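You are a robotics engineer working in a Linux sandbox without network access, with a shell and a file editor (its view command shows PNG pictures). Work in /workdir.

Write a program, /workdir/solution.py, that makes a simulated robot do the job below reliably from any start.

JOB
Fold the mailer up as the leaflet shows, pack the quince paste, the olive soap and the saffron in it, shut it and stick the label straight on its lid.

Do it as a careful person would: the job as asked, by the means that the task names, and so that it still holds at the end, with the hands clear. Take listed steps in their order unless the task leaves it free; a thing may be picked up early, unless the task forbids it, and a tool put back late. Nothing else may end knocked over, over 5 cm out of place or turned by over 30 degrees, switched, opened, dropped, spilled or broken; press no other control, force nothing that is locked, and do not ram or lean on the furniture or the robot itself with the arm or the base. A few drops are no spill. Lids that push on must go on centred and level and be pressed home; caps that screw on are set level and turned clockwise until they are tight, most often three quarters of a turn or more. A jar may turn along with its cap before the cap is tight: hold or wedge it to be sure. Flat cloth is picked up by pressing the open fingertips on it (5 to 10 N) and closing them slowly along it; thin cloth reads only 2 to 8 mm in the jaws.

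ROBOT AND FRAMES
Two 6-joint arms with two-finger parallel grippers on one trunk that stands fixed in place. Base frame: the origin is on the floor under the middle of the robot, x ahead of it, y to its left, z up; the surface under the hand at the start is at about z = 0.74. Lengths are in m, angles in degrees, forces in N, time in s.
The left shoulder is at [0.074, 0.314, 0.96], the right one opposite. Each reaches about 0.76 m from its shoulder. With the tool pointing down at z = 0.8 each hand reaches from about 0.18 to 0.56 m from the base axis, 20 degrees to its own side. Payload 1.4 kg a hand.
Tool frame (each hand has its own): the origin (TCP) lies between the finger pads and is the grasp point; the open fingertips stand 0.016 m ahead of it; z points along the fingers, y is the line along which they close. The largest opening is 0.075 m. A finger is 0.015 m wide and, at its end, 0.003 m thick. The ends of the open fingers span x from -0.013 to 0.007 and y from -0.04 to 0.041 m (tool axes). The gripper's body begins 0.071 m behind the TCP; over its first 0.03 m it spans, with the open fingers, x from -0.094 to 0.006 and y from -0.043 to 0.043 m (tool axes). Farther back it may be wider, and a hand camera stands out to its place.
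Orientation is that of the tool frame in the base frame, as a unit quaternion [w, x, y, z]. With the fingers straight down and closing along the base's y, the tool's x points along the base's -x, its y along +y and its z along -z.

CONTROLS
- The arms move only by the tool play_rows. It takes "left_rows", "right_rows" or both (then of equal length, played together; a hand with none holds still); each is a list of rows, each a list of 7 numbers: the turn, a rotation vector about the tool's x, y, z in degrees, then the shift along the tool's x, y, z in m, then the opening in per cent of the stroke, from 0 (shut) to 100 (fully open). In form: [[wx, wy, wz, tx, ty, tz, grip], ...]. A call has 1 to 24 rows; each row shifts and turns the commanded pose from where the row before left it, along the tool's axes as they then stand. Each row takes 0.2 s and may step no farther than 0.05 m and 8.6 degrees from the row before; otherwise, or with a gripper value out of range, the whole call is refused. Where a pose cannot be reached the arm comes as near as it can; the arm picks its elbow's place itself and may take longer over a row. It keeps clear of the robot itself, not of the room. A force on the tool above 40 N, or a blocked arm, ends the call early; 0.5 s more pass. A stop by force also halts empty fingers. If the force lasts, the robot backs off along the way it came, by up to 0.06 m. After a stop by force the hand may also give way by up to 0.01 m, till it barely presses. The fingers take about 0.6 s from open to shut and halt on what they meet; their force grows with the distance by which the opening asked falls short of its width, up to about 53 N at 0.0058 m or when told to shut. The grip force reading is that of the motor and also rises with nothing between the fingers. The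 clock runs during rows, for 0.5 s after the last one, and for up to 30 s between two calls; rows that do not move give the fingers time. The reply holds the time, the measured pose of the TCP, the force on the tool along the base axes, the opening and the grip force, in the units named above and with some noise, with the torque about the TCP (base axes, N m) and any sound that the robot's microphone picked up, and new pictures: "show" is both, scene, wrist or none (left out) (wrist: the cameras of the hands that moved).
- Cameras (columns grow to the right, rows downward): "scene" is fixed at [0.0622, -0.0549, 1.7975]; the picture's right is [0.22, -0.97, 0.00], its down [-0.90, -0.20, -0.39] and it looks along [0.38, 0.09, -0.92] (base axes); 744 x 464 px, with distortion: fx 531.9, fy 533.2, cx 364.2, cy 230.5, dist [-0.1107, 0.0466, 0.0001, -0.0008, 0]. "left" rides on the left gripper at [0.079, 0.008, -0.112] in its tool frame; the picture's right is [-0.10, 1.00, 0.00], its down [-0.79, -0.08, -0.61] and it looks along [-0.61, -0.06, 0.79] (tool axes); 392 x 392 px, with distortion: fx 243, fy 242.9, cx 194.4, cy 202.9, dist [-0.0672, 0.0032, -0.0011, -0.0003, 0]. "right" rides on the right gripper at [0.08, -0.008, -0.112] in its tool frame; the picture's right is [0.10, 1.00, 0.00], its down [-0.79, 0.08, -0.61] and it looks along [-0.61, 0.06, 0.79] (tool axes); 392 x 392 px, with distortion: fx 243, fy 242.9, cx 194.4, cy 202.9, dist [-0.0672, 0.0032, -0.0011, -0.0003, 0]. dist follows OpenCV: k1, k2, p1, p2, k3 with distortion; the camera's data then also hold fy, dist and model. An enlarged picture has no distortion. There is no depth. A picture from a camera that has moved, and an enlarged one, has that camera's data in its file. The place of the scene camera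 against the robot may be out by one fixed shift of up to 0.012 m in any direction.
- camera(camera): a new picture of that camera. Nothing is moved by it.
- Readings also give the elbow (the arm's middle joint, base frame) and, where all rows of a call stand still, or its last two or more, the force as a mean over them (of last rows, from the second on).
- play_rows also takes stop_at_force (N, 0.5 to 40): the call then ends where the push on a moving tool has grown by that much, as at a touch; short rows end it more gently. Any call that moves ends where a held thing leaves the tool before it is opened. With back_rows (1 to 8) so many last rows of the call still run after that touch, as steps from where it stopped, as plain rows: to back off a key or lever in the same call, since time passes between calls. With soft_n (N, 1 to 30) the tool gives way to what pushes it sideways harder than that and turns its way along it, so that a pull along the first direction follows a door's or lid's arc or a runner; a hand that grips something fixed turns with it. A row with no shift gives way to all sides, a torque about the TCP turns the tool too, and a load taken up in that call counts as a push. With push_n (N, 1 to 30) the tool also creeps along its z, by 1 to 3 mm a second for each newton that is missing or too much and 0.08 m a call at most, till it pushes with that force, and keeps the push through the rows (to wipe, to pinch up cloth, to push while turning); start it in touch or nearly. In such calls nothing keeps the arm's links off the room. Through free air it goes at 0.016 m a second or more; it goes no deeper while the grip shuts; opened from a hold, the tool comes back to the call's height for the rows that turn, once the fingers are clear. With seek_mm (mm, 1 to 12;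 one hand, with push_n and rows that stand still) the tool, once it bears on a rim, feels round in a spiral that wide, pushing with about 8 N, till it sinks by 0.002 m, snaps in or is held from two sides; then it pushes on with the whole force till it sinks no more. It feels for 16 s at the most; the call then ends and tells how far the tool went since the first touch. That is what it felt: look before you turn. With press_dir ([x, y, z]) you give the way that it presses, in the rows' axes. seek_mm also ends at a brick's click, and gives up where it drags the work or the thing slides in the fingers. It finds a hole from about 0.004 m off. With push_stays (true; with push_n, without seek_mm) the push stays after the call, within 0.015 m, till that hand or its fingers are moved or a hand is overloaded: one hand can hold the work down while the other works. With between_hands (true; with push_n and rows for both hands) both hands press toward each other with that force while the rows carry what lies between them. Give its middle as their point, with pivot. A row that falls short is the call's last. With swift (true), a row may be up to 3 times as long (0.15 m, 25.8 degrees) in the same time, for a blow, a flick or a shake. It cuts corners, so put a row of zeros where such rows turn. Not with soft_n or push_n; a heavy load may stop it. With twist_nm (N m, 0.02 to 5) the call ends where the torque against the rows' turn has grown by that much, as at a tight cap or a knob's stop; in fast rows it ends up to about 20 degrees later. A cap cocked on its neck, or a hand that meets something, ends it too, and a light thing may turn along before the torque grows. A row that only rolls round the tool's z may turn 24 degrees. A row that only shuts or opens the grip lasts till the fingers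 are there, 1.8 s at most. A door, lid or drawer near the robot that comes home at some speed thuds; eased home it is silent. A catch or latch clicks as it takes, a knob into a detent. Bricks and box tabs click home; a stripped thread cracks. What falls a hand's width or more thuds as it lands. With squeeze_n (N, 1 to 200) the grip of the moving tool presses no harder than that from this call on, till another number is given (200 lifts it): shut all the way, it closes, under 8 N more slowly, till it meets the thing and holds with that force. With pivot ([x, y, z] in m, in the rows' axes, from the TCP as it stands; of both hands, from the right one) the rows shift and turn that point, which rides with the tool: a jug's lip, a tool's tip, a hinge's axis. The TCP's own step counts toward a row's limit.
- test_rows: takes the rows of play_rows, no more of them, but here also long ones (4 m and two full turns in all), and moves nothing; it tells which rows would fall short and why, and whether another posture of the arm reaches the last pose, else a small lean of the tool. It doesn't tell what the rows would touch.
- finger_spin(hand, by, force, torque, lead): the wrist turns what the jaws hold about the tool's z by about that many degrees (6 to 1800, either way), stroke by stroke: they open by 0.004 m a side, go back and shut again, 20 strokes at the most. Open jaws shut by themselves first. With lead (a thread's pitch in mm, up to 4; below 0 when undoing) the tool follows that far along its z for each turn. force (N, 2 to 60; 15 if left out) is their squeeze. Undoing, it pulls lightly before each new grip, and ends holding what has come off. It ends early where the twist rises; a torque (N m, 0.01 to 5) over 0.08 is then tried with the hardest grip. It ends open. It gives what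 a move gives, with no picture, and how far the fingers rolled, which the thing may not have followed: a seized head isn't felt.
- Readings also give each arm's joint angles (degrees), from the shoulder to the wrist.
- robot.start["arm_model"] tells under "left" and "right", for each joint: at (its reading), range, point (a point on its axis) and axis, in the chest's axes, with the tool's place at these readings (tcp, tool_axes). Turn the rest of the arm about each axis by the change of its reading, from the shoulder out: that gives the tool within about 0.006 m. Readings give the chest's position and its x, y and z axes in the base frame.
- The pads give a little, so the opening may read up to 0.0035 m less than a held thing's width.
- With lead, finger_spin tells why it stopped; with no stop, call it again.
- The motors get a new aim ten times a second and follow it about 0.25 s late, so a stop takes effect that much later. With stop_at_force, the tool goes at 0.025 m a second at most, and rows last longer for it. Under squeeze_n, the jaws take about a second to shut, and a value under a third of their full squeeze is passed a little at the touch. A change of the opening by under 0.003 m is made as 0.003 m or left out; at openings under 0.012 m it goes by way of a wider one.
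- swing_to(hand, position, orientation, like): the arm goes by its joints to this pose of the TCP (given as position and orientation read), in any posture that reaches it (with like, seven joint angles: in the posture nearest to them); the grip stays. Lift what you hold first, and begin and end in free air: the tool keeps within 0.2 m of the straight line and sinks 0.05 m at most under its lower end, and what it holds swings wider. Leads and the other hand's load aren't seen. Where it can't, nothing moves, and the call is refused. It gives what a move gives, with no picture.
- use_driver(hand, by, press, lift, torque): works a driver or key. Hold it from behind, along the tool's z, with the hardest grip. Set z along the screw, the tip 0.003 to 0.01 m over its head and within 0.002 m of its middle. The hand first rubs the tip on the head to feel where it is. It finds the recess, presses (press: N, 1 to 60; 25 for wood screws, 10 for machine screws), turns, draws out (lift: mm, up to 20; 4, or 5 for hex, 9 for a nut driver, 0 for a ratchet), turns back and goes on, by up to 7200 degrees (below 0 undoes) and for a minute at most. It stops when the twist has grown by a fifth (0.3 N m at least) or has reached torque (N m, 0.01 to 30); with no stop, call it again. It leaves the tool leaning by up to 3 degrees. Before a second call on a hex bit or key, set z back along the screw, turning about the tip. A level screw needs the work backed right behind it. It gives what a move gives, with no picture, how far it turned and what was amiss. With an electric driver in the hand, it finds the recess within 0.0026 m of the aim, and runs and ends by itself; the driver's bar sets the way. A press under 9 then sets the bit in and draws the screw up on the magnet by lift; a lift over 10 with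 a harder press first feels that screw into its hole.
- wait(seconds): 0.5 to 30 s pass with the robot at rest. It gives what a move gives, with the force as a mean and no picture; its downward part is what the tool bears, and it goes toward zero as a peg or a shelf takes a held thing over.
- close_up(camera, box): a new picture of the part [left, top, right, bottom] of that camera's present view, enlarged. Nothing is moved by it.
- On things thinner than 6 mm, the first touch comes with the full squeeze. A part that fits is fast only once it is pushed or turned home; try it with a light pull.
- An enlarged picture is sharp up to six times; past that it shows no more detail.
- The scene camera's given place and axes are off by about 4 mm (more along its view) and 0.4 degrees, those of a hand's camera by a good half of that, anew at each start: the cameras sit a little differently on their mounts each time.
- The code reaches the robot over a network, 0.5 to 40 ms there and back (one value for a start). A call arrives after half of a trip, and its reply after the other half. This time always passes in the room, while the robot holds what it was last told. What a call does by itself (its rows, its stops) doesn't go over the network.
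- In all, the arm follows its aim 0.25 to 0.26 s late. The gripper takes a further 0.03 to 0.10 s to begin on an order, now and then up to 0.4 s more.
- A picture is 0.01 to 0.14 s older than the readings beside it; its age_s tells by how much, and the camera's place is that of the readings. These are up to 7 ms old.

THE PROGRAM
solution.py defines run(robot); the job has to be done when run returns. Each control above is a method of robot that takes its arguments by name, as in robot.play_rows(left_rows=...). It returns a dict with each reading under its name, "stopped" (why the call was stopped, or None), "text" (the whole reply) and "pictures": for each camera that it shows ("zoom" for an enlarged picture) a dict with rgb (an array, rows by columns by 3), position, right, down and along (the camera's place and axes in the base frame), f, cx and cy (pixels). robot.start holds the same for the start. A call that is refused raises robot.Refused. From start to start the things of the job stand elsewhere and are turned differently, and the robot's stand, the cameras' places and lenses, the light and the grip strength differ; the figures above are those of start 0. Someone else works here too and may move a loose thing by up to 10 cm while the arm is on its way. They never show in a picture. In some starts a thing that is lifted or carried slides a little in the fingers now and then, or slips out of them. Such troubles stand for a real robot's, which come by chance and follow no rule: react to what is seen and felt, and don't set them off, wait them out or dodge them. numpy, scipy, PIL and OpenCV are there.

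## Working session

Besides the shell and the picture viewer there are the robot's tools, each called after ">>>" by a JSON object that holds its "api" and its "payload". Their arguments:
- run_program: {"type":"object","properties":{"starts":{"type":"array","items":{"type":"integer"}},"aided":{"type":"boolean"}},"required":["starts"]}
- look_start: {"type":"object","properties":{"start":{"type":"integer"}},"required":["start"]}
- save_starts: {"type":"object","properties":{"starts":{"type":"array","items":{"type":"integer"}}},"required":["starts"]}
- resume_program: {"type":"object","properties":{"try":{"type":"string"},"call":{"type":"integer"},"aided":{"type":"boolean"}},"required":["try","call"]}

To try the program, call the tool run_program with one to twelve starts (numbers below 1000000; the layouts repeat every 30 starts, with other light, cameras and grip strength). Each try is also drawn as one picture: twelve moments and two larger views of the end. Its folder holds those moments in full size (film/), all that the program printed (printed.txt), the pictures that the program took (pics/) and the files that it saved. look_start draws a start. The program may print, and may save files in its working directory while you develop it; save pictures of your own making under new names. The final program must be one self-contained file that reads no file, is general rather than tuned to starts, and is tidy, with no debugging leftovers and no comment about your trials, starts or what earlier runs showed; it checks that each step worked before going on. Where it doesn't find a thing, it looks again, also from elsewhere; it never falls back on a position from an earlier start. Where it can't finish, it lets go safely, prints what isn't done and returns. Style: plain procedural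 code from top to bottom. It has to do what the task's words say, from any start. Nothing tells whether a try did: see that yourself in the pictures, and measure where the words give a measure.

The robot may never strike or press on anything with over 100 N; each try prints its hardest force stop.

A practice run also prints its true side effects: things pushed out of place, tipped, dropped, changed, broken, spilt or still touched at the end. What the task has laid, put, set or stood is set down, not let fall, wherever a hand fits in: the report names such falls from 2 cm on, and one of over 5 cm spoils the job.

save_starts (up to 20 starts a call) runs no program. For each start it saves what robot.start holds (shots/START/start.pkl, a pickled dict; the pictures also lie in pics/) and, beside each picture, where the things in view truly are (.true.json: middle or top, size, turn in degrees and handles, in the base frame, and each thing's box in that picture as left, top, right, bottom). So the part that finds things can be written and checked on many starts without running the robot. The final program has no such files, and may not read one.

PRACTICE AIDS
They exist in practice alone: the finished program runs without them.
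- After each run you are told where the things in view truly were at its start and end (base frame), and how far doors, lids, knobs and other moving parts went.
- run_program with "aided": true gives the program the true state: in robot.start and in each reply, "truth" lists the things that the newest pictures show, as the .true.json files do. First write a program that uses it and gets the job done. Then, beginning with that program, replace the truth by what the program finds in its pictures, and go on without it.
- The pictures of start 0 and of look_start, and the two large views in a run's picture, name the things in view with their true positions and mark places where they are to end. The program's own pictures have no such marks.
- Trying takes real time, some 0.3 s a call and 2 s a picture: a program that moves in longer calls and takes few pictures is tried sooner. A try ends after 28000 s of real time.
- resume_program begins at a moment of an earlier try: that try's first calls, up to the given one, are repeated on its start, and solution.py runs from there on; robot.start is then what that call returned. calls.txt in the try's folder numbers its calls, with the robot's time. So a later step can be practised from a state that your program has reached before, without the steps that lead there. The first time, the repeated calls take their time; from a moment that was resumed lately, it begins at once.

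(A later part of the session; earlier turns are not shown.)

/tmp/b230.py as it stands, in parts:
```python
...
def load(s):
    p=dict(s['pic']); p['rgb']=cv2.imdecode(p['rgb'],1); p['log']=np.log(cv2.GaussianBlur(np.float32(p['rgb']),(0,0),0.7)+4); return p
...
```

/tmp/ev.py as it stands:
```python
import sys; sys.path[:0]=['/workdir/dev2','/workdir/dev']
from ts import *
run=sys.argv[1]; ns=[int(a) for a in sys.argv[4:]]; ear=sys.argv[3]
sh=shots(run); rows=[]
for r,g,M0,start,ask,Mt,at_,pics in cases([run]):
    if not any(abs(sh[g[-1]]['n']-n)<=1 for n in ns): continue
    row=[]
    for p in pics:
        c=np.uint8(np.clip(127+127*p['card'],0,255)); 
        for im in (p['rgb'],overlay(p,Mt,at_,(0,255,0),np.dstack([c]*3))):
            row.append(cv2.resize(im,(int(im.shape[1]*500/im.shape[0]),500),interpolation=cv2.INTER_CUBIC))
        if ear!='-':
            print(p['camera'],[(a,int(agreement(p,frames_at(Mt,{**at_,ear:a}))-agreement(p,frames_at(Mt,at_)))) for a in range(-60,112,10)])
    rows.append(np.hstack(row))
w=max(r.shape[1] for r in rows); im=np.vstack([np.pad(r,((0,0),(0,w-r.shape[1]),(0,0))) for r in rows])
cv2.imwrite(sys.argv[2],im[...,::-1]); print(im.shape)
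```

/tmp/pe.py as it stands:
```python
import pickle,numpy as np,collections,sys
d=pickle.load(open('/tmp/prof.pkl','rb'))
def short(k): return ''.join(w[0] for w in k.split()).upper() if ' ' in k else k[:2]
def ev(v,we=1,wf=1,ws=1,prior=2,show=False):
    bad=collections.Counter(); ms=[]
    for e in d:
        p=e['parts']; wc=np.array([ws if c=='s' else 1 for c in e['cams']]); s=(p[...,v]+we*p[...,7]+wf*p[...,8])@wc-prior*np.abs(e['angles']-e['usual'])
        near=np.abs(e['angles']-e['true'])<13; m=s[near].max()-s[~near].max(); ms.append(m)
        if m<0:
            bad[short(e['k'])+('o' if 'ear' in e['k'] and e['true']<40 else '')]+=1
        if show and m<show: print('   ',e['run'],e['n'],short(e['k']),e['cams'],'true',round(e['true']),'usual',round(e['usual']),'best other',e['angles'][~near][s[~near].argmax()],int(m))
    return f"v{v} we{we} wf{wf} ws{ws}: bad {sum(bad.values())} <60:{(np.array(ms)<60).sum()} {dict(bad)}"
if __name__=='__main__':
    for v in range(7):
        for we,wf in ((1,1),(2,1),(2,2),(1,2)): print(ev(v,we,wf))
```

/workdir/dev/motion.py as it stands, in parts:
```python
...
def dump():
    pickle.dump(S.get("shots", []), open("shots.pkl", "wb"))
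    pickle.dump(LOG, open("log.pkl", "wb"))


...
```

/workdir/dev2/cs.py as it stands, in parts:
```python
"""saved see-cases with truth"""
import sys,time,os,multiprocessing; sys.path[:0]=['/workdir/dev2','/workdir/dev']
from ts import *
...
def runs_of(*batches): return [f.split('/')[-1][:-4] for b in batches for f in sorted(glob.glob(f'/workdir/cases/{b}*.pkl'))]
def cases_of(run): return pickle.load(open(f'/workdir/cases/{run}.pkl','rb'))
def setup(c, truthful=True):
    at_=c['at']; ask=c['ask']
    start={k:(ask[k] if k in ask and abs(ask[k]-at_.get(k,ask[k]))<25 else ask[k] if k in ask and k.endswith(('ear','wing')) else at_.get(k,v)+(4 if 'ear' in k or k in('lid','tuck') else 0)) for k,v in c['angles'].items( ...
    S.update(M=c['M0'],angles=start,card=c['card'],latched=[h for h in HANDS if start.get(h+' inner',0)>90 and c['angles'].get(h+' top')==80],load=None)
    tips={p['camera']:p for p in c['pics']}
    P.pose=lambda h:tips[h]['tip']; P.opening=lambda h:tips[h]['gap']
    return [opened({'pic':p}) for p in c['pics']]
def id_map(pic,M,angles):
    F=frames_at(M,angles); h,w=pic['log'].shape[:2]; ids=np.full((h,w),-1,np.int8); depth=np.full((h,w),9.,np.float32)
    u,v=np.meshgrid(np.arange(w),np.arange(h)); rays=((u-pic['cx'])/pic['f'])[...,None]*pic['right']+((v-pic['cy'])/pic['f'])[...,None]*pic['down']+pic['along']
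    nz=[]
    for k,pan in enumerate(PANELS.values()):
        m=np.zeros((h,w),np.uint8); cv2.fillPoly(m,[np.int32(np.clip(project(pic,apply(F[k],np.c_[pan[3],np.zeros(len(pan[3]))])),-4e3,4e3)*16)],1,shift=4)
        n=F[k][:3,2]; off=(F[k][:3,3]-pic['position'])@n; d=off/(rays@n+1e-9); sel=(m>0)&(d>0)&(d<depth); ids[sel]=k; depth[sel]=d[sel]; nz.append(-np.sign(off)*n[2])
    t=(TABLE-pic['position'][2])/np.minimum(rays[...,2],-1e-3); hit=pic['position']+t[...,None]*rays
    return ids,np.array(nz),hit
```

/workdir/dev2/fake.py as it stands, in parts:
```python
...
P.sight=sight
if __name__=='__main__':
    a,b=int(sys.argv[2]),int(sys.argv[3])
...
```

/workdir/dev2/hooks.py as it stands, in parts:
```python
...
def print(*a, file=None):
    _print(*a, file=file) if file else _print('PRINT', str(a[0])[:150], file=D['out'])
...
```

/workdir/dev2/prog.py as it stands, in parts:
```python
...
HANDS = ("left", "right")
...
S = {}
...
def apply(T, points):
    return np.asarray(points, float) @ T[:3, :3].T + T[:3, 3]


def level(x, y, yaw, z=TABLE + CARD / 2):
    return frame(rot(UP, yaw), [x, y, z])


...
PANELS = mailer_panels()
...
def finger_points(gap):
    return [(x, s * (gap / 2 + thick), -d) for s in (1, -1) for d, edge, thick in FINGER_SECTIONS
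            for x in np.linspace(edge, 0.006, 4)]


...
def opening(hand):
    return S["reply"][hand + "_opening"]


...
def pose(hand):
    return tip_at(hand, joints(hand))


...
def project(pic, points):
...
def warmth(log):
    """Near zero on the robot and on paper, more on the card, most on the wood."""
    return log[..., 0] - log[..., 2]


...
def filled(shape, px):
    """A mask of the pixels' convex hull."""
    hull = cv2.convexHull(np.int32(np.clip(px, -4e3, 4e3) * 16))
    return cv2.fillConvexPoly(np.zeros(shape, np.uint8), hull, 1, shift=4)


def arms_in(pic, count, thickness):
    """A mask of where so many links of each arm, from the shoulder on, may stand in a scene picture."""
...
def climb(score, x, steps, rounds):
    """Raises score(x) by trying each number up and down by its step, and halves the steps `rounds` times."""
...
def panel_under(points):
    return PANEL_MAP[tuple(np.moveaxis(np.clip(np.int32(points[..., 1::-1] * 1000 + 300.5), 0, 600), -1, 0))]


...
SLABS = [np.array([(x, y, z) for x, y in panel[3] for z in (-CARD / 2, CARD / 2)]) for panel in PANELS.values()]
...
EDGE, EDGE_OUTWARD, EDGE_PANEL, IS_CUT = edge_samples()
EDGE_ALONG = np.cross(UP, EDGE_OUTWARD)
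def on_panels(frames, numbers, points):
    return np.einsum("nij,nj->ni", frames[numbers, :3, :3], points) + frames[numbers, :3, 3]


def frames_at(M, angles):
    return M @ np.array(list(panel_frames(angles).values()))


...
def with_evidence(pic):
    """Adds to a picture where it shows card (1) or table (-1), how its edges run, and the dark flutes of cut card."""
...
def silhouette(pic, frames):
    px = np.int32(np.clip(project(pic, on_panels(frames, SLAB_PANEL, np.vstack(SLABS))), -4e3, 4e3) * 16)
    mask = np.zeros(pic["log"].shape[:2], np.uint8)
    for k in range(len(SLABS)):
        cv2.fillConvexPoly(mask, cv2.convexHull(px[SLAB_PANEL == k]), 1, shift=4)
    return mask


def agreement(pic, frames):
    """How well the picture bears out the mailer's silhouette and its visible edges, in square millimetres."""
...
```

```bash
cd /workdir; python3 -c "
import sys; sys.path.insert(0,'/tmp')
from pe import *
print(ev(6,1,2,show=60))"; cat > /tmp/sh2.py <<'EOF'
import sys; sys.path[:0]=['/workdir/dev2']
from cs import *
KEY={short(k):k for k in PANELS}
rows=[]
for arg in sys.argv[1:]:
    run,n,k,other=arg.split(':'); b,s=run.split('_'); c=[c for c in cases_of(f'{b}_start{s}') if c['n']==int(n)][0]; k=KEY[k]; row=[]
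    for p in setup(c):
        p=with_evidence(p); pts=np.vstack([project(p,apply(frames_at(c['Mt'],{**c['at'],k:a})[list(PANELS).index(k)],np.c_[PANELS[k][3],np.zeros(len(PANELS[k][3]))])) for a in (-40,0,50,100)])
        mid=(pts.min(0)+pts.max(0))/2; h=np.ptp(pts,axis=0).max()*0.7; z=300/(2*h); A=np.array([[z,0,150-z*mid[0]],[0,z,150-z*mid[1]]])
        a=cv2.warpAffine(p['rgb'],A,(300,300),flags=cv2.INTER_CUBIC); e=cv2.warpAffine(np.dstack([np.uint8(127+127*p['card'])]*3),A,(300,300)); o=cv2.addWeighted(a,0.7,e,0.3,0)
        for ang,col in ((c['at'][k],(0,255,0)),(float(other),(255,0,0))):
            q=project(p,apply(frames_at(c['Mt'],{**c['at'],k:ang})[list(PANELS).index(k)],np.c_[PANELS[k][3],np.zeros(len(PANELS[k][3]))]))
            cv2.polylines(o,[np.int32((q@A[:,:2].T+A[:,2])*16)],True,col,1,cv2.LINE_AA,4)
        row+=[a,o]
    r=np.hstack(row); cv2.putText(r,arg,(3,14),0,0.5,(255,255,0)); rows.append(r)
w=max(r.shape[1] for r in rows); cv2.imwrite('/tmp/x.png',np.vstack([np.pad(r,((0,0),(0,w-r.shape[1]),(0,0))) for r in rows])[...,::-1])
EOF
```

```text
    102_start30 290 RFE rs true -34 usual -29 best other -9 -180
    102_start32 304 RBE lrs true -39 usual -35 best other -54 -14
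    102_start38 536 LBE ls true -38 usual -36 best other -24 51
    102_start38 1110 LW lrs true 100 usual 105 best other 75 -42
    102_start41 577 LBE ls true -38 usual -37 best other -24 40
    102_start45 975 LW lrs true 100 usual 102 best other 81 -44
    102_start45 1020 LW lrs true 100 usual 80 best other 81 -97
    102_start49 613 LBE ls true -36 usual -25 best other -21 31
    102_start56 541 LBE ls true -36 usual -33 best other -21 59
    105_start15 616 LBE ls true -38 usual -34 best other -24 28
    105_start15 1042 RW rs true 100 usual 98 best other 36 47
    105_start64 248 tu lrs true 14 usual 15 best other 33 -183
    105_start64 248 RBE lrs true -29 usual -35 best other -45 59
    105_start65 512 LBE ls true -40 usual -34 best other -27 3
    105_start65 1040 LW lrs true 99 usual 101 best other 78 -49
    105_start67 721 RFE lrs true 85 usual 80 best other 108 -17
    105_start69 315 RBE lrs true -38 usual -35 best other -51 30
    105_start72 556 LBE ls true -41 usual -28 best other -27 15
    105_start74 578 LBE ls true -38 usual -39 best other -24 46
    105_start74 1046 RW rs true 100 usual 98 best other 84 38
    105_start79 381 RBE lrs true -40 usual -35 best other -54 14
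    105_start79 600 LBE ls true -40 usual -34 best other -24 44
    113_start212 330 RBE lrs true -39 usual -35 best other -54 24
    113_start213 310 RBE rs true -40 usual -45 best other -27 38
    113_start214 234 RBE lrs true -39 usual -35 best other -54 54
    113_start217 959 LW ls true 100 usual 98 best other 84 -47
    113_start217 985 LW ls true 103 usual 98 best other 84 16
    113_start220 185 RBE lrs true -36 usual -35 best other -51 10
    113_start221 1009 LW ls true 99 usual 98 best other 81 48
    114_start224 396 RBE lrs true -38 usual -35 best other -51 -7
    114_start224 611 LBE ls true -38 usual -35 best other -24 3
    114_start226 453 RBE rs true 82 usual 87 best other 96 47
    114_start227 619 LBE ls true -40 usual -32 best other -27 43
    114_start229 634 LBE ls true -41 usual -35 best other -27 10
    114_start231 554 LBE ls true -41 usual -38 best other -27 4
    114_start259 616 LBE ls true -37 usual -46 best other -24 5
    115_start15 1112 LW ls true 100 usual 98 best other 42 48
    115_start15 1174 RW rs true 100 usual 98 best other 36 36
    115_start230 435 ba lrs true 92 usual 88 best other 69 -1843
    115_start230 435 li lrs true -12 usual -12 best other -42 -1970
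    115_start230 435 RBE lrs true -38 usual -35 best other -54 -152
    115_start230 457 ba lrs true 92 usual 92 best other 69 -413
    115_start230 457 li lrs true -12 usual 1 best other -45 -1492
    115_start230 457 RBE lrs true -38 usual 114 best other 111 -285
    115_start230 487 ba lrs true 95 usual 88 best other 69 -4084
    115_start230 487 li lrs true -14 usual -12 best other -48 -4644
    115_start230 539 RBE lrs true -42 usual -35 best other -57 -4
    115_start230 601 RFE rs true -26 usual -26 best other -12 -138
    115_start230 748 LBE ls true -42 usual -38 best other -27 0
    115_start230 1146 LW ls true 100 usual 98 best other 81 13
    115_start230 1172 LW ls true 103 usual 98 best other 87 45
    115_start234 803 LBE ls true -40 usual -44 best other -27 -22
    115_start234 1235 LW ls true 100 usual 98 best other 72 21
    115_start234 1297 RW rs true 100 usual 98 best other 36 -32
    115_start234 1323 RW rs true 103 usual 98 best other 36 -46
    115_start234 1347 RW lrs true 103 usual 36 best other 36 -69
    115_start236 287 RBE lrs true -40 usual -35 best other -57 -57
    115_start236 506 LBE ls true -40 usual -39 best other -27 56
    115_start289 555 LBE ls true -38 usual -36 best other -24 29
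    115_start319 553 LBE ls true -39 usual -27 best other -24 15
    115_start64 317 tu lrs true 14 usual 15 best other 33 -509
    115_start96 588 LBE ls true 90 usual 87 best other 45 28
    115_start96 1233 LW lrs true 99 usual 103 best other 57 -64
    115_start96 1233 RW lrs true 99 usual 103 best other 78 13
    115_start96 1291 LW lrs true 99 usual 70 best other 60 -155
    115_start96 1291 RW lrs true 99 usual 103 best other 36 -15
v6 we1 wf2 ws1: bad 30 <60:66 {'RFEo': 2, 'RBEo': 6, 'LW': 7, 'tu': 2, 'RFE': 1, 'ba': 3, 'li': 3, 'LBEo': 2, 'RW': 4}
```

```bash
cd /workdir; python3 /tmp/sh2.py 102_30:290:RFE:-9 113_217:959:LW:84 115_234:1297:RW:36 115_230:1146:LW:68 115_15:1112:LW:42 115_234:803:LBE:-27; sed -n '/def push_wing/,/def bend_tuck/p' src/7_close.py
```

```text
def push_wing(hand):
    """Pushes a wing in with one finger and squeezes it flat on the lid, so that it springs back to square."""
    s, held, lid, R = SIGN[hand], aimed(OTHER[hand]), lid_frame("lid"), wing_axes(hand)

    def tip(angle, gap, force=0.0):
        (c, d), radius = cos_sin(angle), np.interp(angle, [60, 110], [0.034, 0.042])
        depth = radius * d + np.interp(angle, [0, 20, 50, 90, 140], [-0.005, 0.004, 0.002, 0.001, 0.004])
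        point = [s * (0.0865 + radius * c + 0.0015 * d), np.interp(angle, [40, 80], [0.166, 0.176]), depth - gap / 2]
        return lid @ frame(R, point), S["M"][:3, :3].T @ lid[:3, :3] @ [-s * force * d, 0, force * c], gap
    if S["angles"][f"{hand} wing"] < 25:
        break_wing(hand)
    start = tip(0, 0.03)[0]
    fly(hand, shifted(backed(start, 0.03), [0.01 * s, 0, 0.02]), gap=0.03)
    go(hand, start, (held, -16 * UP), step=0.02)
    go(hand, [tip(25, 0.045), tip(45, 0.06, 0.8), tip(58, 0.07, 1.4),
              *(tip(angle, 0.07, 2) for angle in (72, 85, 100, 115, 130))], feel=hand)
    go(hand, [tip(140, 0.056, 1.5), (lid @ frame(R, [0.046 * s, 0.178, 0.005]), -s * X, 0.0)], step=0.003, hold=3,
       squeeze_n=200)
    pause(3)
    go(hand, [tip(140, 0.056)] + [tip(angle, 0.07) for angle in (120, 100, 80)])
    go(hand, shifted(backed(aimed(hand), 0.04), [0.02 * s, 0, 0.02]), (held, -8 * UP), step=0.03)
    fly(hand, standby(hand), hold=1)


def fold_wings():
    for hand, goal, grip in (("left", level(0.41, 0.07, -78), dict(x=0.045)),
                             ("right", level(0.41, 0.10, -98), dict(x=0.04, lean=1.1, height=0.045))):
        if S["angles"].get(f"{hand} wing", 0) < 86:
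            hand_over(OTHER[hand], goal, wall=89.5, **grip)
            see()
            fold(f"{hand} wing", 98, 86, lambda: push_wing(hand), tries=2)


def on_tuck(lid, tuck, x=0.04, radius=0.038):
    """The right hand's pose that pinches the tuck flap from its right corner."""
    c, d = cos_sin(42)
    return lid_frame("tuck", lid=lid, tuck=tuck) @ frame(tool_axes([-d, -c, 0], X), [x, 0.2237 + radius, 0])


def bend_tuck():
```

View /tmp/x.png

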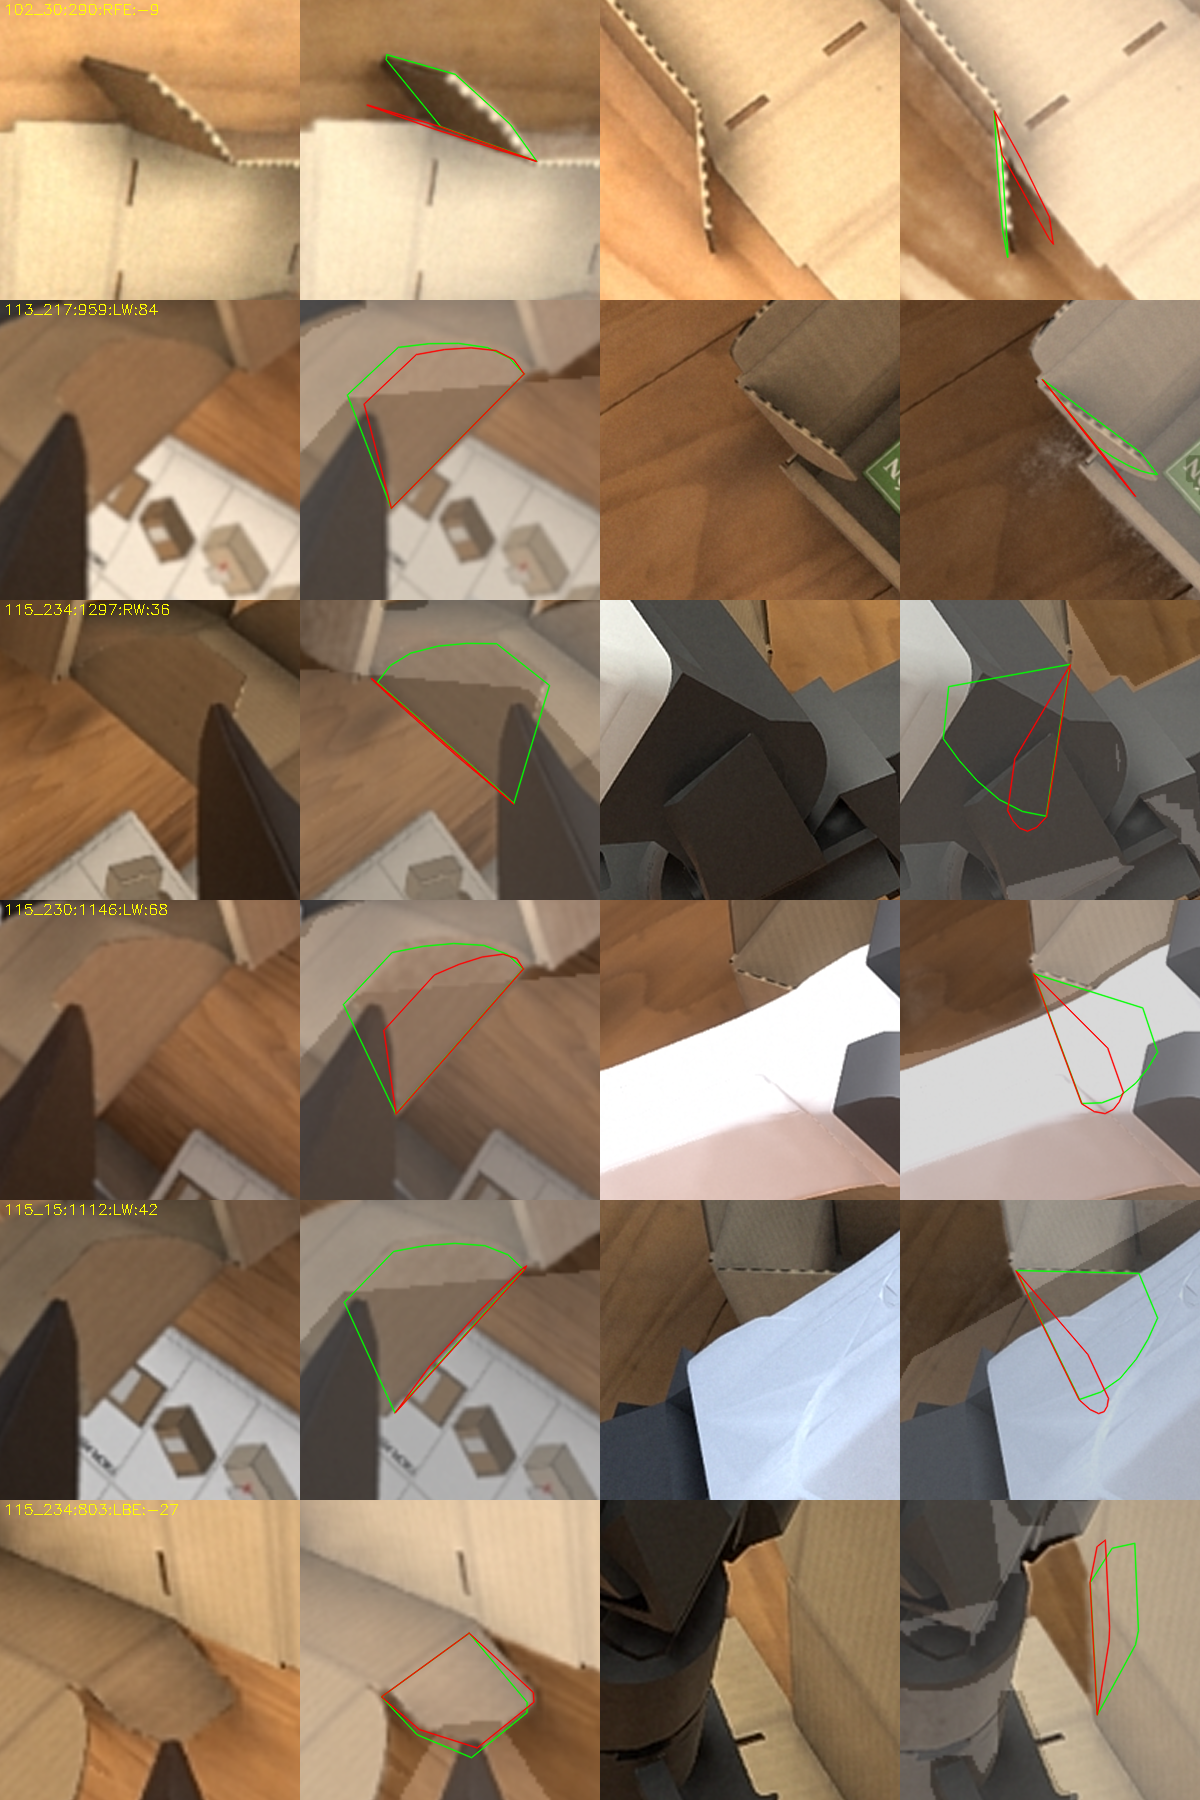

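```bash
cd /workdir; python3 /tmp/ev.py 115_start234 /tmp/x.png - 1235 1297; sed -n 1,22p src/2_motion.py
```

```text
(1000, 2610, 3)
# ---------------------------------------------------------------- the arms

JOINTS = [0, 1, 3, 4, 5, 6]
TIP = shift([0, 0, 0.016])
SINK = -0.0015 * UP
STIFFNESS = np.radians([80.0, 80.0, 80.0, 10.0, 10.0, 10.0])  # of the servos, N m a degree
FLEX = np.array([0.05, 0.05, 0.06, 0.45, 0.9, 0.5])  # give behind the encoders, degrees a N m
LAG = np.array([0.25, 1.0, 0.55, 0.6, 0.5, 0.45])  # degrees that friction holds a joint back
SAG = np.array([0.0, 0.14, 0.08, 0.0, 0.0, 0.0])
MASSES = np.array([0, 1.3, 1.0, 0.4, 0.4, 0.7])
MOST_GIVE = 0.08
MOST_TRIM = 3.0
NO_FORCE = np.zeros(3)
FINGER_SECTIONS = ((0, -.008, .003), (.015, -.018, .005), (.03, -.028, .007), (.045, -.042, .013), (.058, -.057, .018),
                   (.073, -.092, .024), (.105, -.094, .024))  # distance from the end, far edge, thickness


def finger_points(gap):
    return [(x, s * (gap / 2 + thick), -d) for s in (1, -1) for d, edge, thick in FINGER_SECTIONS
            for x in np.linspace(edge, 0.006, 4)]
```

View /tmp/x.png

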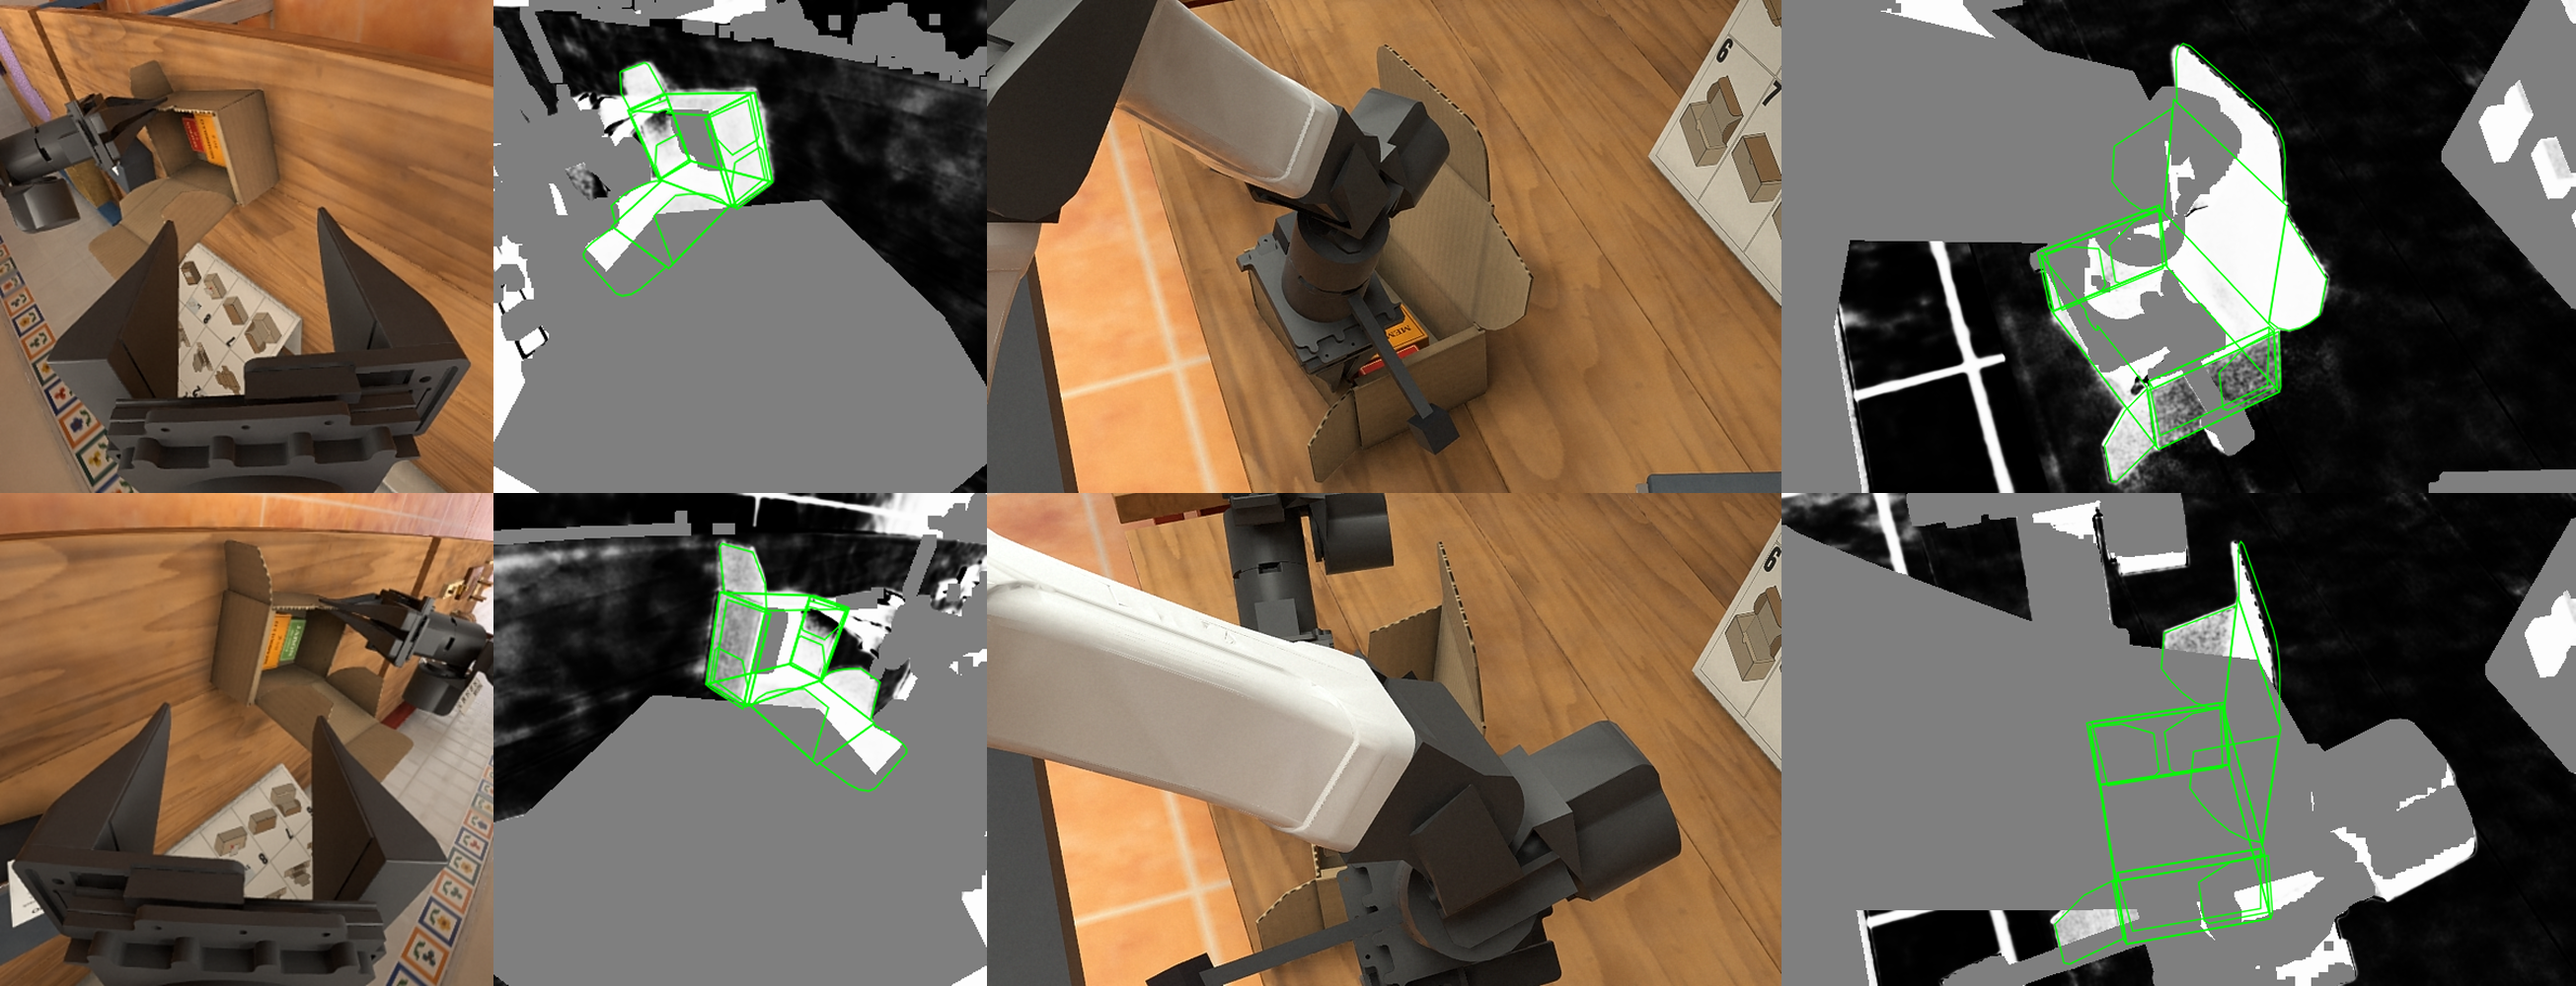

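```bash
cd /workdir; cat > /tmp/prof.py <<'EOF'
import sys; sys.path[:0]=['/workdir/dev2']
from cs import *
def evidence(pic):
    log, scale = pic["log"], pic["f"] / np.linalg.norm(S["M"][:3, 3] - pic["position"]) / 1000
    warm, mask = warmth(log) - S["card"][pic["camera"]], silhouette(pic, frames_at(S["M"], S["angles"]))
    wood = (cv2.dilate(mask, np.ones((81, 81))) > mask) & (warm > 0.15) & (warm < 0.65)
    r,g,b = cv2.split(cv2.GaussianBlur(log, (0, 0), 0.7) - np.median(log[wood | ~wood.any()], axis=0)); u,v=g-r,b-g
    foreign = cv2.morphologyEx(np.uint8((warm < -0.2) | (warm > 0.65)), cv2.MORPH_OPEN, np.ones((3, 3)))
    if (hand := pic["camera"]) in HANDS:
        pts=project(pic, apply(P.pose(hand), finger_points(P.opening(hand)))); robot=filled(foreign.shape,pts[:28])|filled(foreign.shape,pts[28:])
    else: robot = arms_in(pic, 3, 0.06)
    a=57*u+46*v-15.3*np.maximum(g,-0.4)-6.9; c=80*u-151*v+3.7*g+19.9
    grey=cv2.morphologyEx(np.uint8((c<-2)&(g<-0.5)), cv2.MORPH_OPEN, np.ones((3, 3)))
    free=lambda m:1-cv2.dilate(m,np.ones((7,7)))
    known=free(foreign|robot); known2=free(foreign|robot|grey)
    old=np.tanh(20*u+9*v-2.2*np.maximum(g,-0.4)-1.8)
    cards=[old*known,np.tanh(np.minimum(a+1,c+2)/5)*known,np.tanh(np.minimum(a+1,np.maximum(c+2,-1.5))/5)*known,np.tanh((a+1)/5)*np.clip(c/5+0.8,0,1)*known,
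           np.tanh((a+2)/6)*np.clip(c/5+0.8,0,1)*known,np.maximum(np.tanh((a+1)/5),-0.5)*np.clip(c/5+0.8,0,1)*known,np.tanh((a+1)/5)*np.clip(c/5+0.8,0,1)*known2,np.tanh((a+1)/8)*np.clip(c/5+0.8,0,1)*known]
    fl = cv2.morphologyEx(log[..., 1], cv2.MORPH_BLACKHAT, np.ones((max(int(4 * scale) | 1, 5),) * 2))
    flutes = [cv2.GaussianBlur(np.minimum(fl, 0.5) * k, (0, 0), 1.2 * scale) - 0.04 * k for k in (known,known2)]
    smooth = cv2.GaussianBlur(np.dstack([g, r - b]), (0, 0), max(scale, 0.6))
    dx, dy = (cv2.Sobel(smooth, cv2.CV_32F, *order) / 8 * max(scale, 0.6) for order in ((1, 0), (0, 1)))
    def edges(floor,w=np.array([1,1],np.float32)):
        x,y=dx*w,dy*w; return np.dstack([(x*x-y*y).sum(2),2*(x*y).sum(2)])/((x*x+y*y).sum(2)[...,None]+floor**2)
    e=edges(0.04); m=free(robot|grey)[...,None]
    E=[e,e*free(robot)[...,None],e*m,edges(0.025)*m,edges(0.04,np.float32([1,2]))*m]
    v=np.float32(np.dstack(cards))
    return {**pic,'card':np.ascontiguousarray(v[...,3]),'v':[np.ascontiguousarray(v[...,:4]),np.ascontiguousarray(v[...,4:])],'marks':np.float32(np.dstack([E[2],flutes[0]])),'E':[np.float32(x) for x in E],'F':np.float32(np.dstack(flutes)),'scale':scale}
def samp(im,px): return np.nan_to_num(cv2.remap(im,np.float32(px[None,:,0]),np.float32(px[None,:,1]),cv2.INTER_LINEAR)[0])
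def parts(pic,frames):
    mask, points = silhouette(pic, frames), on_panels(frames, EDGE_PANEL, EDGE)
    local = (np.vstack([points, pic["position"]]) - frames[:, None, :3, 3]) @ frames[:, :3, :3]
    near, eye = local[:, :-1], local[:, -1:]
    part = np.clip(near[..., 2:] / (near[..., 2:] - eye[..., 2:] + 1e-9), 0, 1)
    crossed = panel_under(near + part * (eye - near)) == np.arange(len(SLABS))[:, None]
    shown = ~(crossed & (part[..., 0] > 0.006)).any(0)
    rays = (eye[EDGE_PANEL, 0] - EDGE)[shown]; rays=rays/np.linalg.norm(rays,axis=1)[:,None]
    facing = np.maximum((rays * EDGE_OUTWARD[shown]).sum(1), 0) * IS_CUT[shown]
    px = project(pic, points[shown])
    u, v = (project(pic, on_panels(frames, EDGE_PANEL, EDGE + 0.001 * EDGE_ALONG)[shown]) - px).T / pic["scale"]
    L=[]
    for E in pic['E']:
        square,skew=samp(E,px).T; l=20*(square * (v * v - u * u) - skew * 2 * u * v) / (np.hypot(u, v) + 1e-6)
        L+=[l.sum(),l@np.interp(np.abs(rays[:,2]),[0,0.15],[0.5,1]),l@np.interp(np.abs(rays[:,2]),[0,0.2],[0.3,1])]
    n=cv2.countNonZero(mask)/pic["scale"]**2
    return np.r_[np.array(cv2.mean(pic['v'][0],mask))*n,np.array(cv2.mean(pic['v'][1],mask))*n,L,100*facing@samp(pic['F'],px)]
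def work(run):
    out=[]
    for c in cases_of(run):
        ask={k:v for k,v in c['ask'].items() if k in c['at'] and not (k in('front','tuck') and c['at'][k]<40 and len(c['ask'])==1)}
        if not ask or c['at'].get('lid',0)>80 and len(ask)>1: continue
        pics=[evidence(p) for p in setup(c)]; at_={k:c['at'].get(k,v) for k,v in S['angles'].items()}
        st=lambda x:c['Mt']@level(*x[:2]/1000,x[2],0)
        M=st(climb(lambda x:sum(agreement(p,frames_at(st(x),at_)) for p in pics),np.zeros(3),(2,2,0.7),2)[0])
        for k in ask:
            angles=np.arange(-60 if k.endswith(('ear','lid')) else -9,112,3)
            out.append(dict(run=run,n=c['n'],k=k,true=at_[k],usual=S['angles'][k],angles=angles,cams=''.join(p['camera'][0] for p in pics),
                 parts=np.array([[parts(p,frames_at(M,{**at_,k:a})) for p in pics] for a in angles])))
    return out
if __name__=='__main__':
    d=sum(multiprocessing.Pool(2).map(work,runs_of(''),1),[]); pickle.dump(d,open('/tmp/prof.pkl','wb')); print(len(d))
EOF
time python3 /tmp/prof.py; cat > /tmp/pe.py <<'EOF'
import pickle,numpy as np,collections,sys
d=pickle.load(open('/tmp/prof.pkl','rb'))
def short(k): return ''.join(w[0] for w in k.split()).upper() if ' ' in k else k[:2]
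def ev(v,e_=0,o=0,f=0,we=1,wf=1,ws=1,prior=2,show=False,tol=16):
    bad=collections.Counter(); ms=[]
    for e in d:
        p=e['parts']; wc=np.array([ws if c=='s' else 1 for c in e['cams']]); u=e['usual'] if abs(e['usual']-e['true'])<30 else e['true']
        s=(p[...,v]+we*p[...,8+3*e_+o]+wf*p[...,23+f])@wc-prior*np.abs(e['angles']-u)
        near=np.abs(e['angles']-e['true'])<tol; m=s[near].max()-s[~near].max(); ms.append(m)
        if m<0: bad[short(e['k'])+('o' if 'ear' in e['k'] and e['true']<40 else '')]+=1
        if show and m<show: print('   ',e['run'],e['n'],short(e['k']),e['cams'],'true',round(e['true']),'usual',round(e['usual']),'best other',e['angles'][~near][s[~near].argmax()],int(m))
    return f"v{v} e{e_} o{o} f{f} we{we} wf{wf} ws{ws}: bad {sum(bad.values())} <60:{(np.array(ms)<60).sum()} <120:{(np.array(ms)<120).sum()} {dict(bad)}"
if __name__=='__main__':
    for v in range(8): print(ev(v,2,1,0,1,2))
    for e in range(5):
        for o in range(3): print(ev(3,e,o,0,1,2))
    for f in range(2):
        for we,wf in ((1,1),(1,2),(1,3),(2,2),(2,4),(3,4)): print(ev(3,2,1,f,we,wf))
EOF
python3 /tmp/pe.py
```

```text
1062
v0 e2 o1 f0 we1 wf2 ws1: bad 26 <60:42 <120:61 {'RBEo': 7, 'RFEo': 7, 'RFE': 1, 'ba': 5, 'li': 5, 'tu': 1}
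v1 e2 o1 f0 we1 wf2 ws1: bad 12 <60:30 <120:61 {'RFEo': 1, 'tu': 3, 'RFE': 1, 'ba': 3, 'li': 3, 'RBEo': 1}
v2 e2 o1 f0 we1 wf2 ws1: bad 10 <60:26 <120:59 {'RFEo': 1, 'RFE': 1, 'ba': 3, 'li': 3, 'RBEo': 1, 'tu': 1}
v3 e2 o1 f0 we1 wf2 ws1: bad 9 <60:23 <120:57 {'RFEo': 1, 'RFE': 1, 'ba': 3, 'li': 3, 'RBEo': 1}
v4 e2 o1 f0 we1 wf2 ws1: bad 3 <60:19 <120:51 {'RFE': 1, 'RBEo': 1, 'li': 1}
v5 e2 o1 f0 we1 wf2 ws1: bad 4 <60:17 <120:52 {'RFE': 1, 'RBEo': 1, 'ba': 1, 'li': 1}
v6 e2 o1 f0 we1 wf2 ws1: bad 9 <60:24 <120:57 {'RFEo': 1, 'RFE': 1, 'ba': 3, 'li': 3, 'RBEo': 1}
v7 e2 o1 f0 we1 wf2 ws1: bad 6 <60:22 <120:60 {'RFE': 1, 'ba': 2, 'li': 2, 'RBEo': 1}
v3 e0 o0 f0 we1 wf2 ws1: bad 17 <60:33 <120:61 {'RFEo': 1, 'LW': 2, 'RW': 4, 'RFE': 1, 'ba': 3, 'li': 3, 'RBEo': 3}
v3 e0 o1 f0 we1 wf2 ws1: bad 10 <60:25 <120:51 {'RFEo': 1, 'RFE': 1, 'ba': 3, 'li': 3, 'RBEo': 2}
v3 e0 o2 f0 we1 wf2 ws1: bad 9 <60:23 <120:51 {'RFE': 1, 'ba': 3, 'li': 3, 'RBEo': 2}
v3 e1 o0 f0 we1 wf2 ws1: bad 24 <60:38 <120:62 {'RFEo': 1, 'LW': 7, 'RW': 6, 'RFE': 1, 'ba': 3, 'li': 3, 'RBEo': 3}
v3 e1 o1 f0 we1 wf2 ws1: bad 9 <60:25 <120:56 {'RFEo': 1, 'RFE': 1, 'ba': 3, 'li': 3, 'RBEo': 1}
v3 e1 o2 f0 we1 wf2 ws1: bad 8 <60:23 <120:55 {'RFE': 1, 'ba': 3, 'li': 3, 'RBEo': 1}
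v3 e2 o0 f0 we1 wf2 ws1: bad 25 <60:38 <120:62 {'RFEo': 1, 'LW': 8, 'RW': 6, 'RFE': 1, 'ba': 3, 'li': 3, 'RBEo': 3}
v3 e2 o1 f0 we1 wf2 ws1: bad 9 <60:23 <120:57 {'RFEo': 1, 'RFE': 1, 'ba': 3, 'li': 3, 'RBEo': 1}
v3 e2 o2 f0 we1 wf2 ws1: bad 8 <60:21 <120:56 {'RFE': 1, 'ba': 3, 'li': 3, 'RBEo': 1}
v3 e3 o0 f0 we1 wf2 ws1: bad 23 <60:36 <120:54 {'RFEo': 1, 'LW': 6, 'RW': 6, 'RFE': 1, 'ba': 3, 'li': 3, 'RBEo': 3}
v3 e3 o1 f0 we1 wf2 ws1: bad 9 <60:19 <120:42 {'RFEo': 1, 'RFE': 1, 'ba': 3, 'li': 3, 'RBEo': 1}
v3 e3 o2 f0 we1 wf2 ws1: bad 8 <60:18 <120:37 {'RFE': 1, 'ba': 3, 'li': 3, 'RBEo': 1}
v3 e4 o0 f0 we1 wf2 ws1: bad 24 <60:35 <120:55 {'RFEo': 1, 'LW': 7, 'RW': 6, 'RFE': 1, 'ba': 3, 'li': 3, 'RBEo': 3}
v3 e4 o1 f0 we1 wf2 ws1: bad 9 <60:20 <120:41 {'RFEo': 1, 'RFE': 1, 'ba': 3, 'li': 3, 'RBEo': 1}
v3 e4 o2 f0 we1 wf2 ws1: bad 8 <60:19 <120:39 {'RFE': 1, 'ba': 3, 'li': 3, 'RBEo': 1}
v3 e2 o1 f0 we1 wf1 ws1: bad 11 <60:27 <120:61 {'RFEo': 1, 'RFE': 1, 'tu': 1, 'ba': 3, 'li': 3, 'RBEo': 2}
v3 e2 o1 f0 we1 wf2 ws1: bad 9 <60:23 <120:57 {'RFEo': 1, 'RFE': 1, 'ba': 3, 'li': 3, 'RBEo': 1}
v3 e2 o1 f0 we1 wf3 ws1: bad 8 <60:24 <120:54 {'RFE': 1, 'ba': 3, 'li': 3, 'RBEo': 1}
v3 e2 o1 f0 we2 wf2 ws1: bad 8 <60:15 <120:35 {'tu': 2, 'RFE': 1, 'li': 2, 'RBEo': 1, 'ba': 1, 'LW': 1}
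v3 e2 o1 f0 we2 wf4 ws1: bad 8 <60:15 <120:33 {'RW': 1, 'RFE': 1, 'RBEo': 2, 'li': 2, 'ba': 1, 'tu': 1}
v3 e2 o1 f0 we3 wf4 ws1: bad 8 <60:13 <120:25 {'tu': 3, 'RW': 1, 'RFE': 1, 'RBEo': 1, 'li': 1, 'LW': 1}
v3 e2 o1 f1 we1 wf1 ws1: bad 11 <60:27 <120:60 {'RFEo': 1, 'RFE': 1, 'tu': 1, 'ba': 3, 'li': 3, 'RBEo': 2}
v3 e2 o1 f1 we1 wf2 ws1: bad 9 <60:22 <120:55 {'RFEo': 1, 'RFE': 1, 'ba': 3, 'li': 3, 'RBEo': 1}
v3 e2 o1 f1 we1 wf3 ws1: bad 8 <60:24 <120:54 {'RFE': 1, 'ba': 3, 'li': 3, 'RBEo': 1}
v3 e2 o1 f1 we2 wf2 ws1: bad 8 <60:15 <120:35 {'tu': 2, 'RFE': 1, 'li': 2, 'RBEo': 1, 'ba': 1, 'LW': 1}
v3 e2 o1 f1 we2 wf4 ws1: bad 8 <60:15 <120:33 {'RW': 1, 'RFE': 1, 'RBEo': 2, 'li': 2, 'ba': 1, 'tu': 1}
v3 e2 o1 f1 we3 wf4 ws1: bad 8 <60:13 <120:25 {'tu': 3, 'RW': 1, 'RFE': 1, 'RBEo': 1, 'li': 1, 'LW': 1}
real	3m31.201s
user	6m51.141s
sys	0m2.962s
```

```bash
cd /workdir; python3 -c "
import sys; sys.path.insert(0,'/tmp')
from pe import *
for v in (4,5):
  for e in (0,1,2,3,4):
    for we,wf in ((1,2),(1.5,2),(1.5,3)): print(ev(v,e,2,0,we,wf))
print(ev(4,3,2,0,1.5,2.5,show=100))"
```

```text
v4 e0 o2 f0 we1 wf2 ws1: bad 4 <60:21 <120:46 {'RFE': 1, 'tu': 1, 'RBEo': 1, 'li': 1}
v4 e0 o2 f0 we1.5 wf2 ws1: bad 4 <60:17 <120:39 {'RFE': 1, 'tu': 2, 'LW': 1}
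v4 e0 o2 f0 we1.5 wf3 ws1: bad 2 <60:16 <120:34 {'RFE': 1, 'LW': 1}
v4 e1 o2 f0 we1 wf2 ws1: bad 4 <60:20 <120:53 {'RFE': 1, 'tu': 1, 'RBEo': 1, 'li': 1}
v4 e1 o2 f0 we1.5 wf2 ws1: bad 4 <60:19 <120:42 {'RFE': 1, 'tu': 3}
v4 e1 o2 f0 we1.5 wf3 ws1: bad 1 <60:14 <120:34 {'RFE': 1}
v4 e2 o2 f0 we1 wf2 ws1: bad 4 <60:21 <120:50 {'RFE': 1, 'tu': 1, 'RBEo': 1, 'li': 1}
v4 e2 o2 f0 we1.5 wf2 ws1: bad 5 <60:14 <120:39 {'RFE': 1, 'tu': 3, 'LW': 1}
v4 e2 o2 f0 we1.5 wf3 ws1: bad 2 <60:12 <120:30 {'RFE': 1, 'tu': 1}
v4 e3 o2 f0 we1 wf2 ws1: bad 3 <60:14 <120:34 {'RFE': 1, 'tu': 1, 'RBEo': 1}
v4 e3 o2 f0 we1.5 wf2 ws1: bad 3 <60:11 <120:33 {'RFE': 1, 'tu': 2}
v4 e3 o2 f0 we1.5 wf3 ws1: bad 2 <60:7 <120:26 {'RFE': 1, 'tu': 1}
v4 e4 o2 f0 we1 wf2 ws1: bad 1 <60:17 <120:33 {'RFE': 1}
v4 e4 o2 f0 we1.5 wf2 ws1: bad 1 <60:14 <120:29 {'RFE': 1}
v4 e4 o2 f0 we1.5 wf3 ws1: bad 2 <60:12 <120:24 {'RFE': 1, 'tu': 1}
v5 e0 o2 f0 we1 wf2 ws1: bad 4 <60:19 <120:50 {'RFE': 1, 'RBEo': 1, 'ba': 1, 'li': 1}
v5 e0 o2 f0 we1.5 wf2 ws1: bad 5 <60:15 <120:38 {'RFE': 1, 'tu': 1, 'RBEo': 1, 'li': 1, 'LW': 1}
v5 e0 o2 f0 we1.5 wf3 ws1: bad 6 <60:16 <120:38 {'RBEo': 3, 'RFE': 1, 'li': 1, 'LW': 1}
v5 e1 o2 f0 we1 wf2 ws1: bad 4 <60:18 <120:50 {'RFE': 1, 'RBEo': 1, 'ba': 1, 'li': 1}
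v5 e1 o2 f0 we1.5 wf2 ws1: bad 4 <60:16 <120:41 {'RFE': 1, 'tu': 1, 'RBEo': 1, 'li': 1}
v5 e1 o2 f0 we1.5 wf3 ws1: bad 3 <60:12 <120:36 {'RFE': 1, 'RBEo': 1, 'li': 1}
v5 e2 o2 f0 we1 wf2 ws1: bad 4 <60:16 <120:51 {'RFE': 1, 'RBEo': 1, 'ba': 1, 'li': 1}
v5 e2 o2 f0 we1.5 wf2 ws1: bad 6 <60:13 <120:38 {'RFE': 1, 'tu': 2, 'RBEo': 1, 'li': 1, 'LW': 1}
v5 e2 o2 f0 we1.5 wf3 ws1: bad 4 <60:11 <120:34 {'RFE': 1, 'RBEo': 1, 'li': 1, 'tu': 1}
v5 e3 o2 f0 we1 wf2 ws1: bad 3 <60:11 <120:31 {'RFE': 1, 'RBEo': 1, 'li': 1}
v5 e3 o2 f0 we1.5 wf2 ws1: bad 3 <60:8 <120:33 {'RFE': 1, 'RBEo': 1, 'tu': 1}
v5 e3 o2 f0 we1.5 wf3 ws1: bad 3 <60:8 <120:27 {'RFE': 1, 'RBEo': 1, 'tu': 1}
v5 e4 o2 f0 we1 wf2 ws1: bad 3 <60:14 <120:34 {'RFE': 1, 'RBEo': 1, 'li': 1}
v5 e4 o2 f0 we1.5 wf2 ws1: bad 1 <60:9 <120:29 {'RFE': 1}
v5 e4 o2 f0 we1.5 wf3 ws1: bad 1 <60:10 <120:28 {'RFE': 1}
    102_start32 304 RBE lrs true -39 usual -35 best other -57 74
    102_start45 1020 LW lrs true 100 usual 80 best other 69 87
    102_start45 1020 RW lrs true 99 usual 88 best other 75 11
    105_start64 963 RW rs true 100 usual 98 best other 81 82
    105_start65 512 LBE ls true -40 usual -34 best other -24 64
    105_start67 721 RFE lrs true 85 usual 80 best other 108 -62
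    105_start74 578 LBE ls true -38 usual -39 best other -21 80
    113_start213 310 RBE rs true -40 usual -45 best other -24 57
    113_start213 467 LBE ls true -40 usual -45 best other -24 94
    113_start217 319 tu lrs true 13 usual 15 best other 30 63
    113_start221 416 tu lrs true 13 usual 15 best other -6 66
    114_start224 611 LBE ls true -38 usual -35 best other -21 61
    114_start229 634 LBE ls true -41 usual -35 best other -24 53
    114_start231 554 LBE ls true -41 usual -38 best other -24 59
    114_start259 616 LBE ls true -37 usual -46 best other -21 79
    115_start230 435 RBE lrs true -38 usual -35 best other -54 0
    115_start230 539 RBE lrs true -42 usual -35 best other -60 87
    115_start230 748 LBE ls true -42 usual -38 best other -24 46
    115_start234 803 LBE ls true -40 usual -44 best other -24 90
    115_start234 1235 LW ls true 100 usual 98 best other 66 64
    115_start236 287 RBE lrs true -40 usual -35 best other -57 88
    115_start289 555 LBE ls true -38 usual -36 best other -21 55
    115_start319 553 LBE ls true -39 usual -27 best other -21 78
    115_start64 317 tu lrs true 14 usual 15 best other 33 -11
v4 e3 o2 f0 we1.5 wf2.5 ws1: bad 2 <60:9 <120:29 {'RFE': 1, 'tu': 1}
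```

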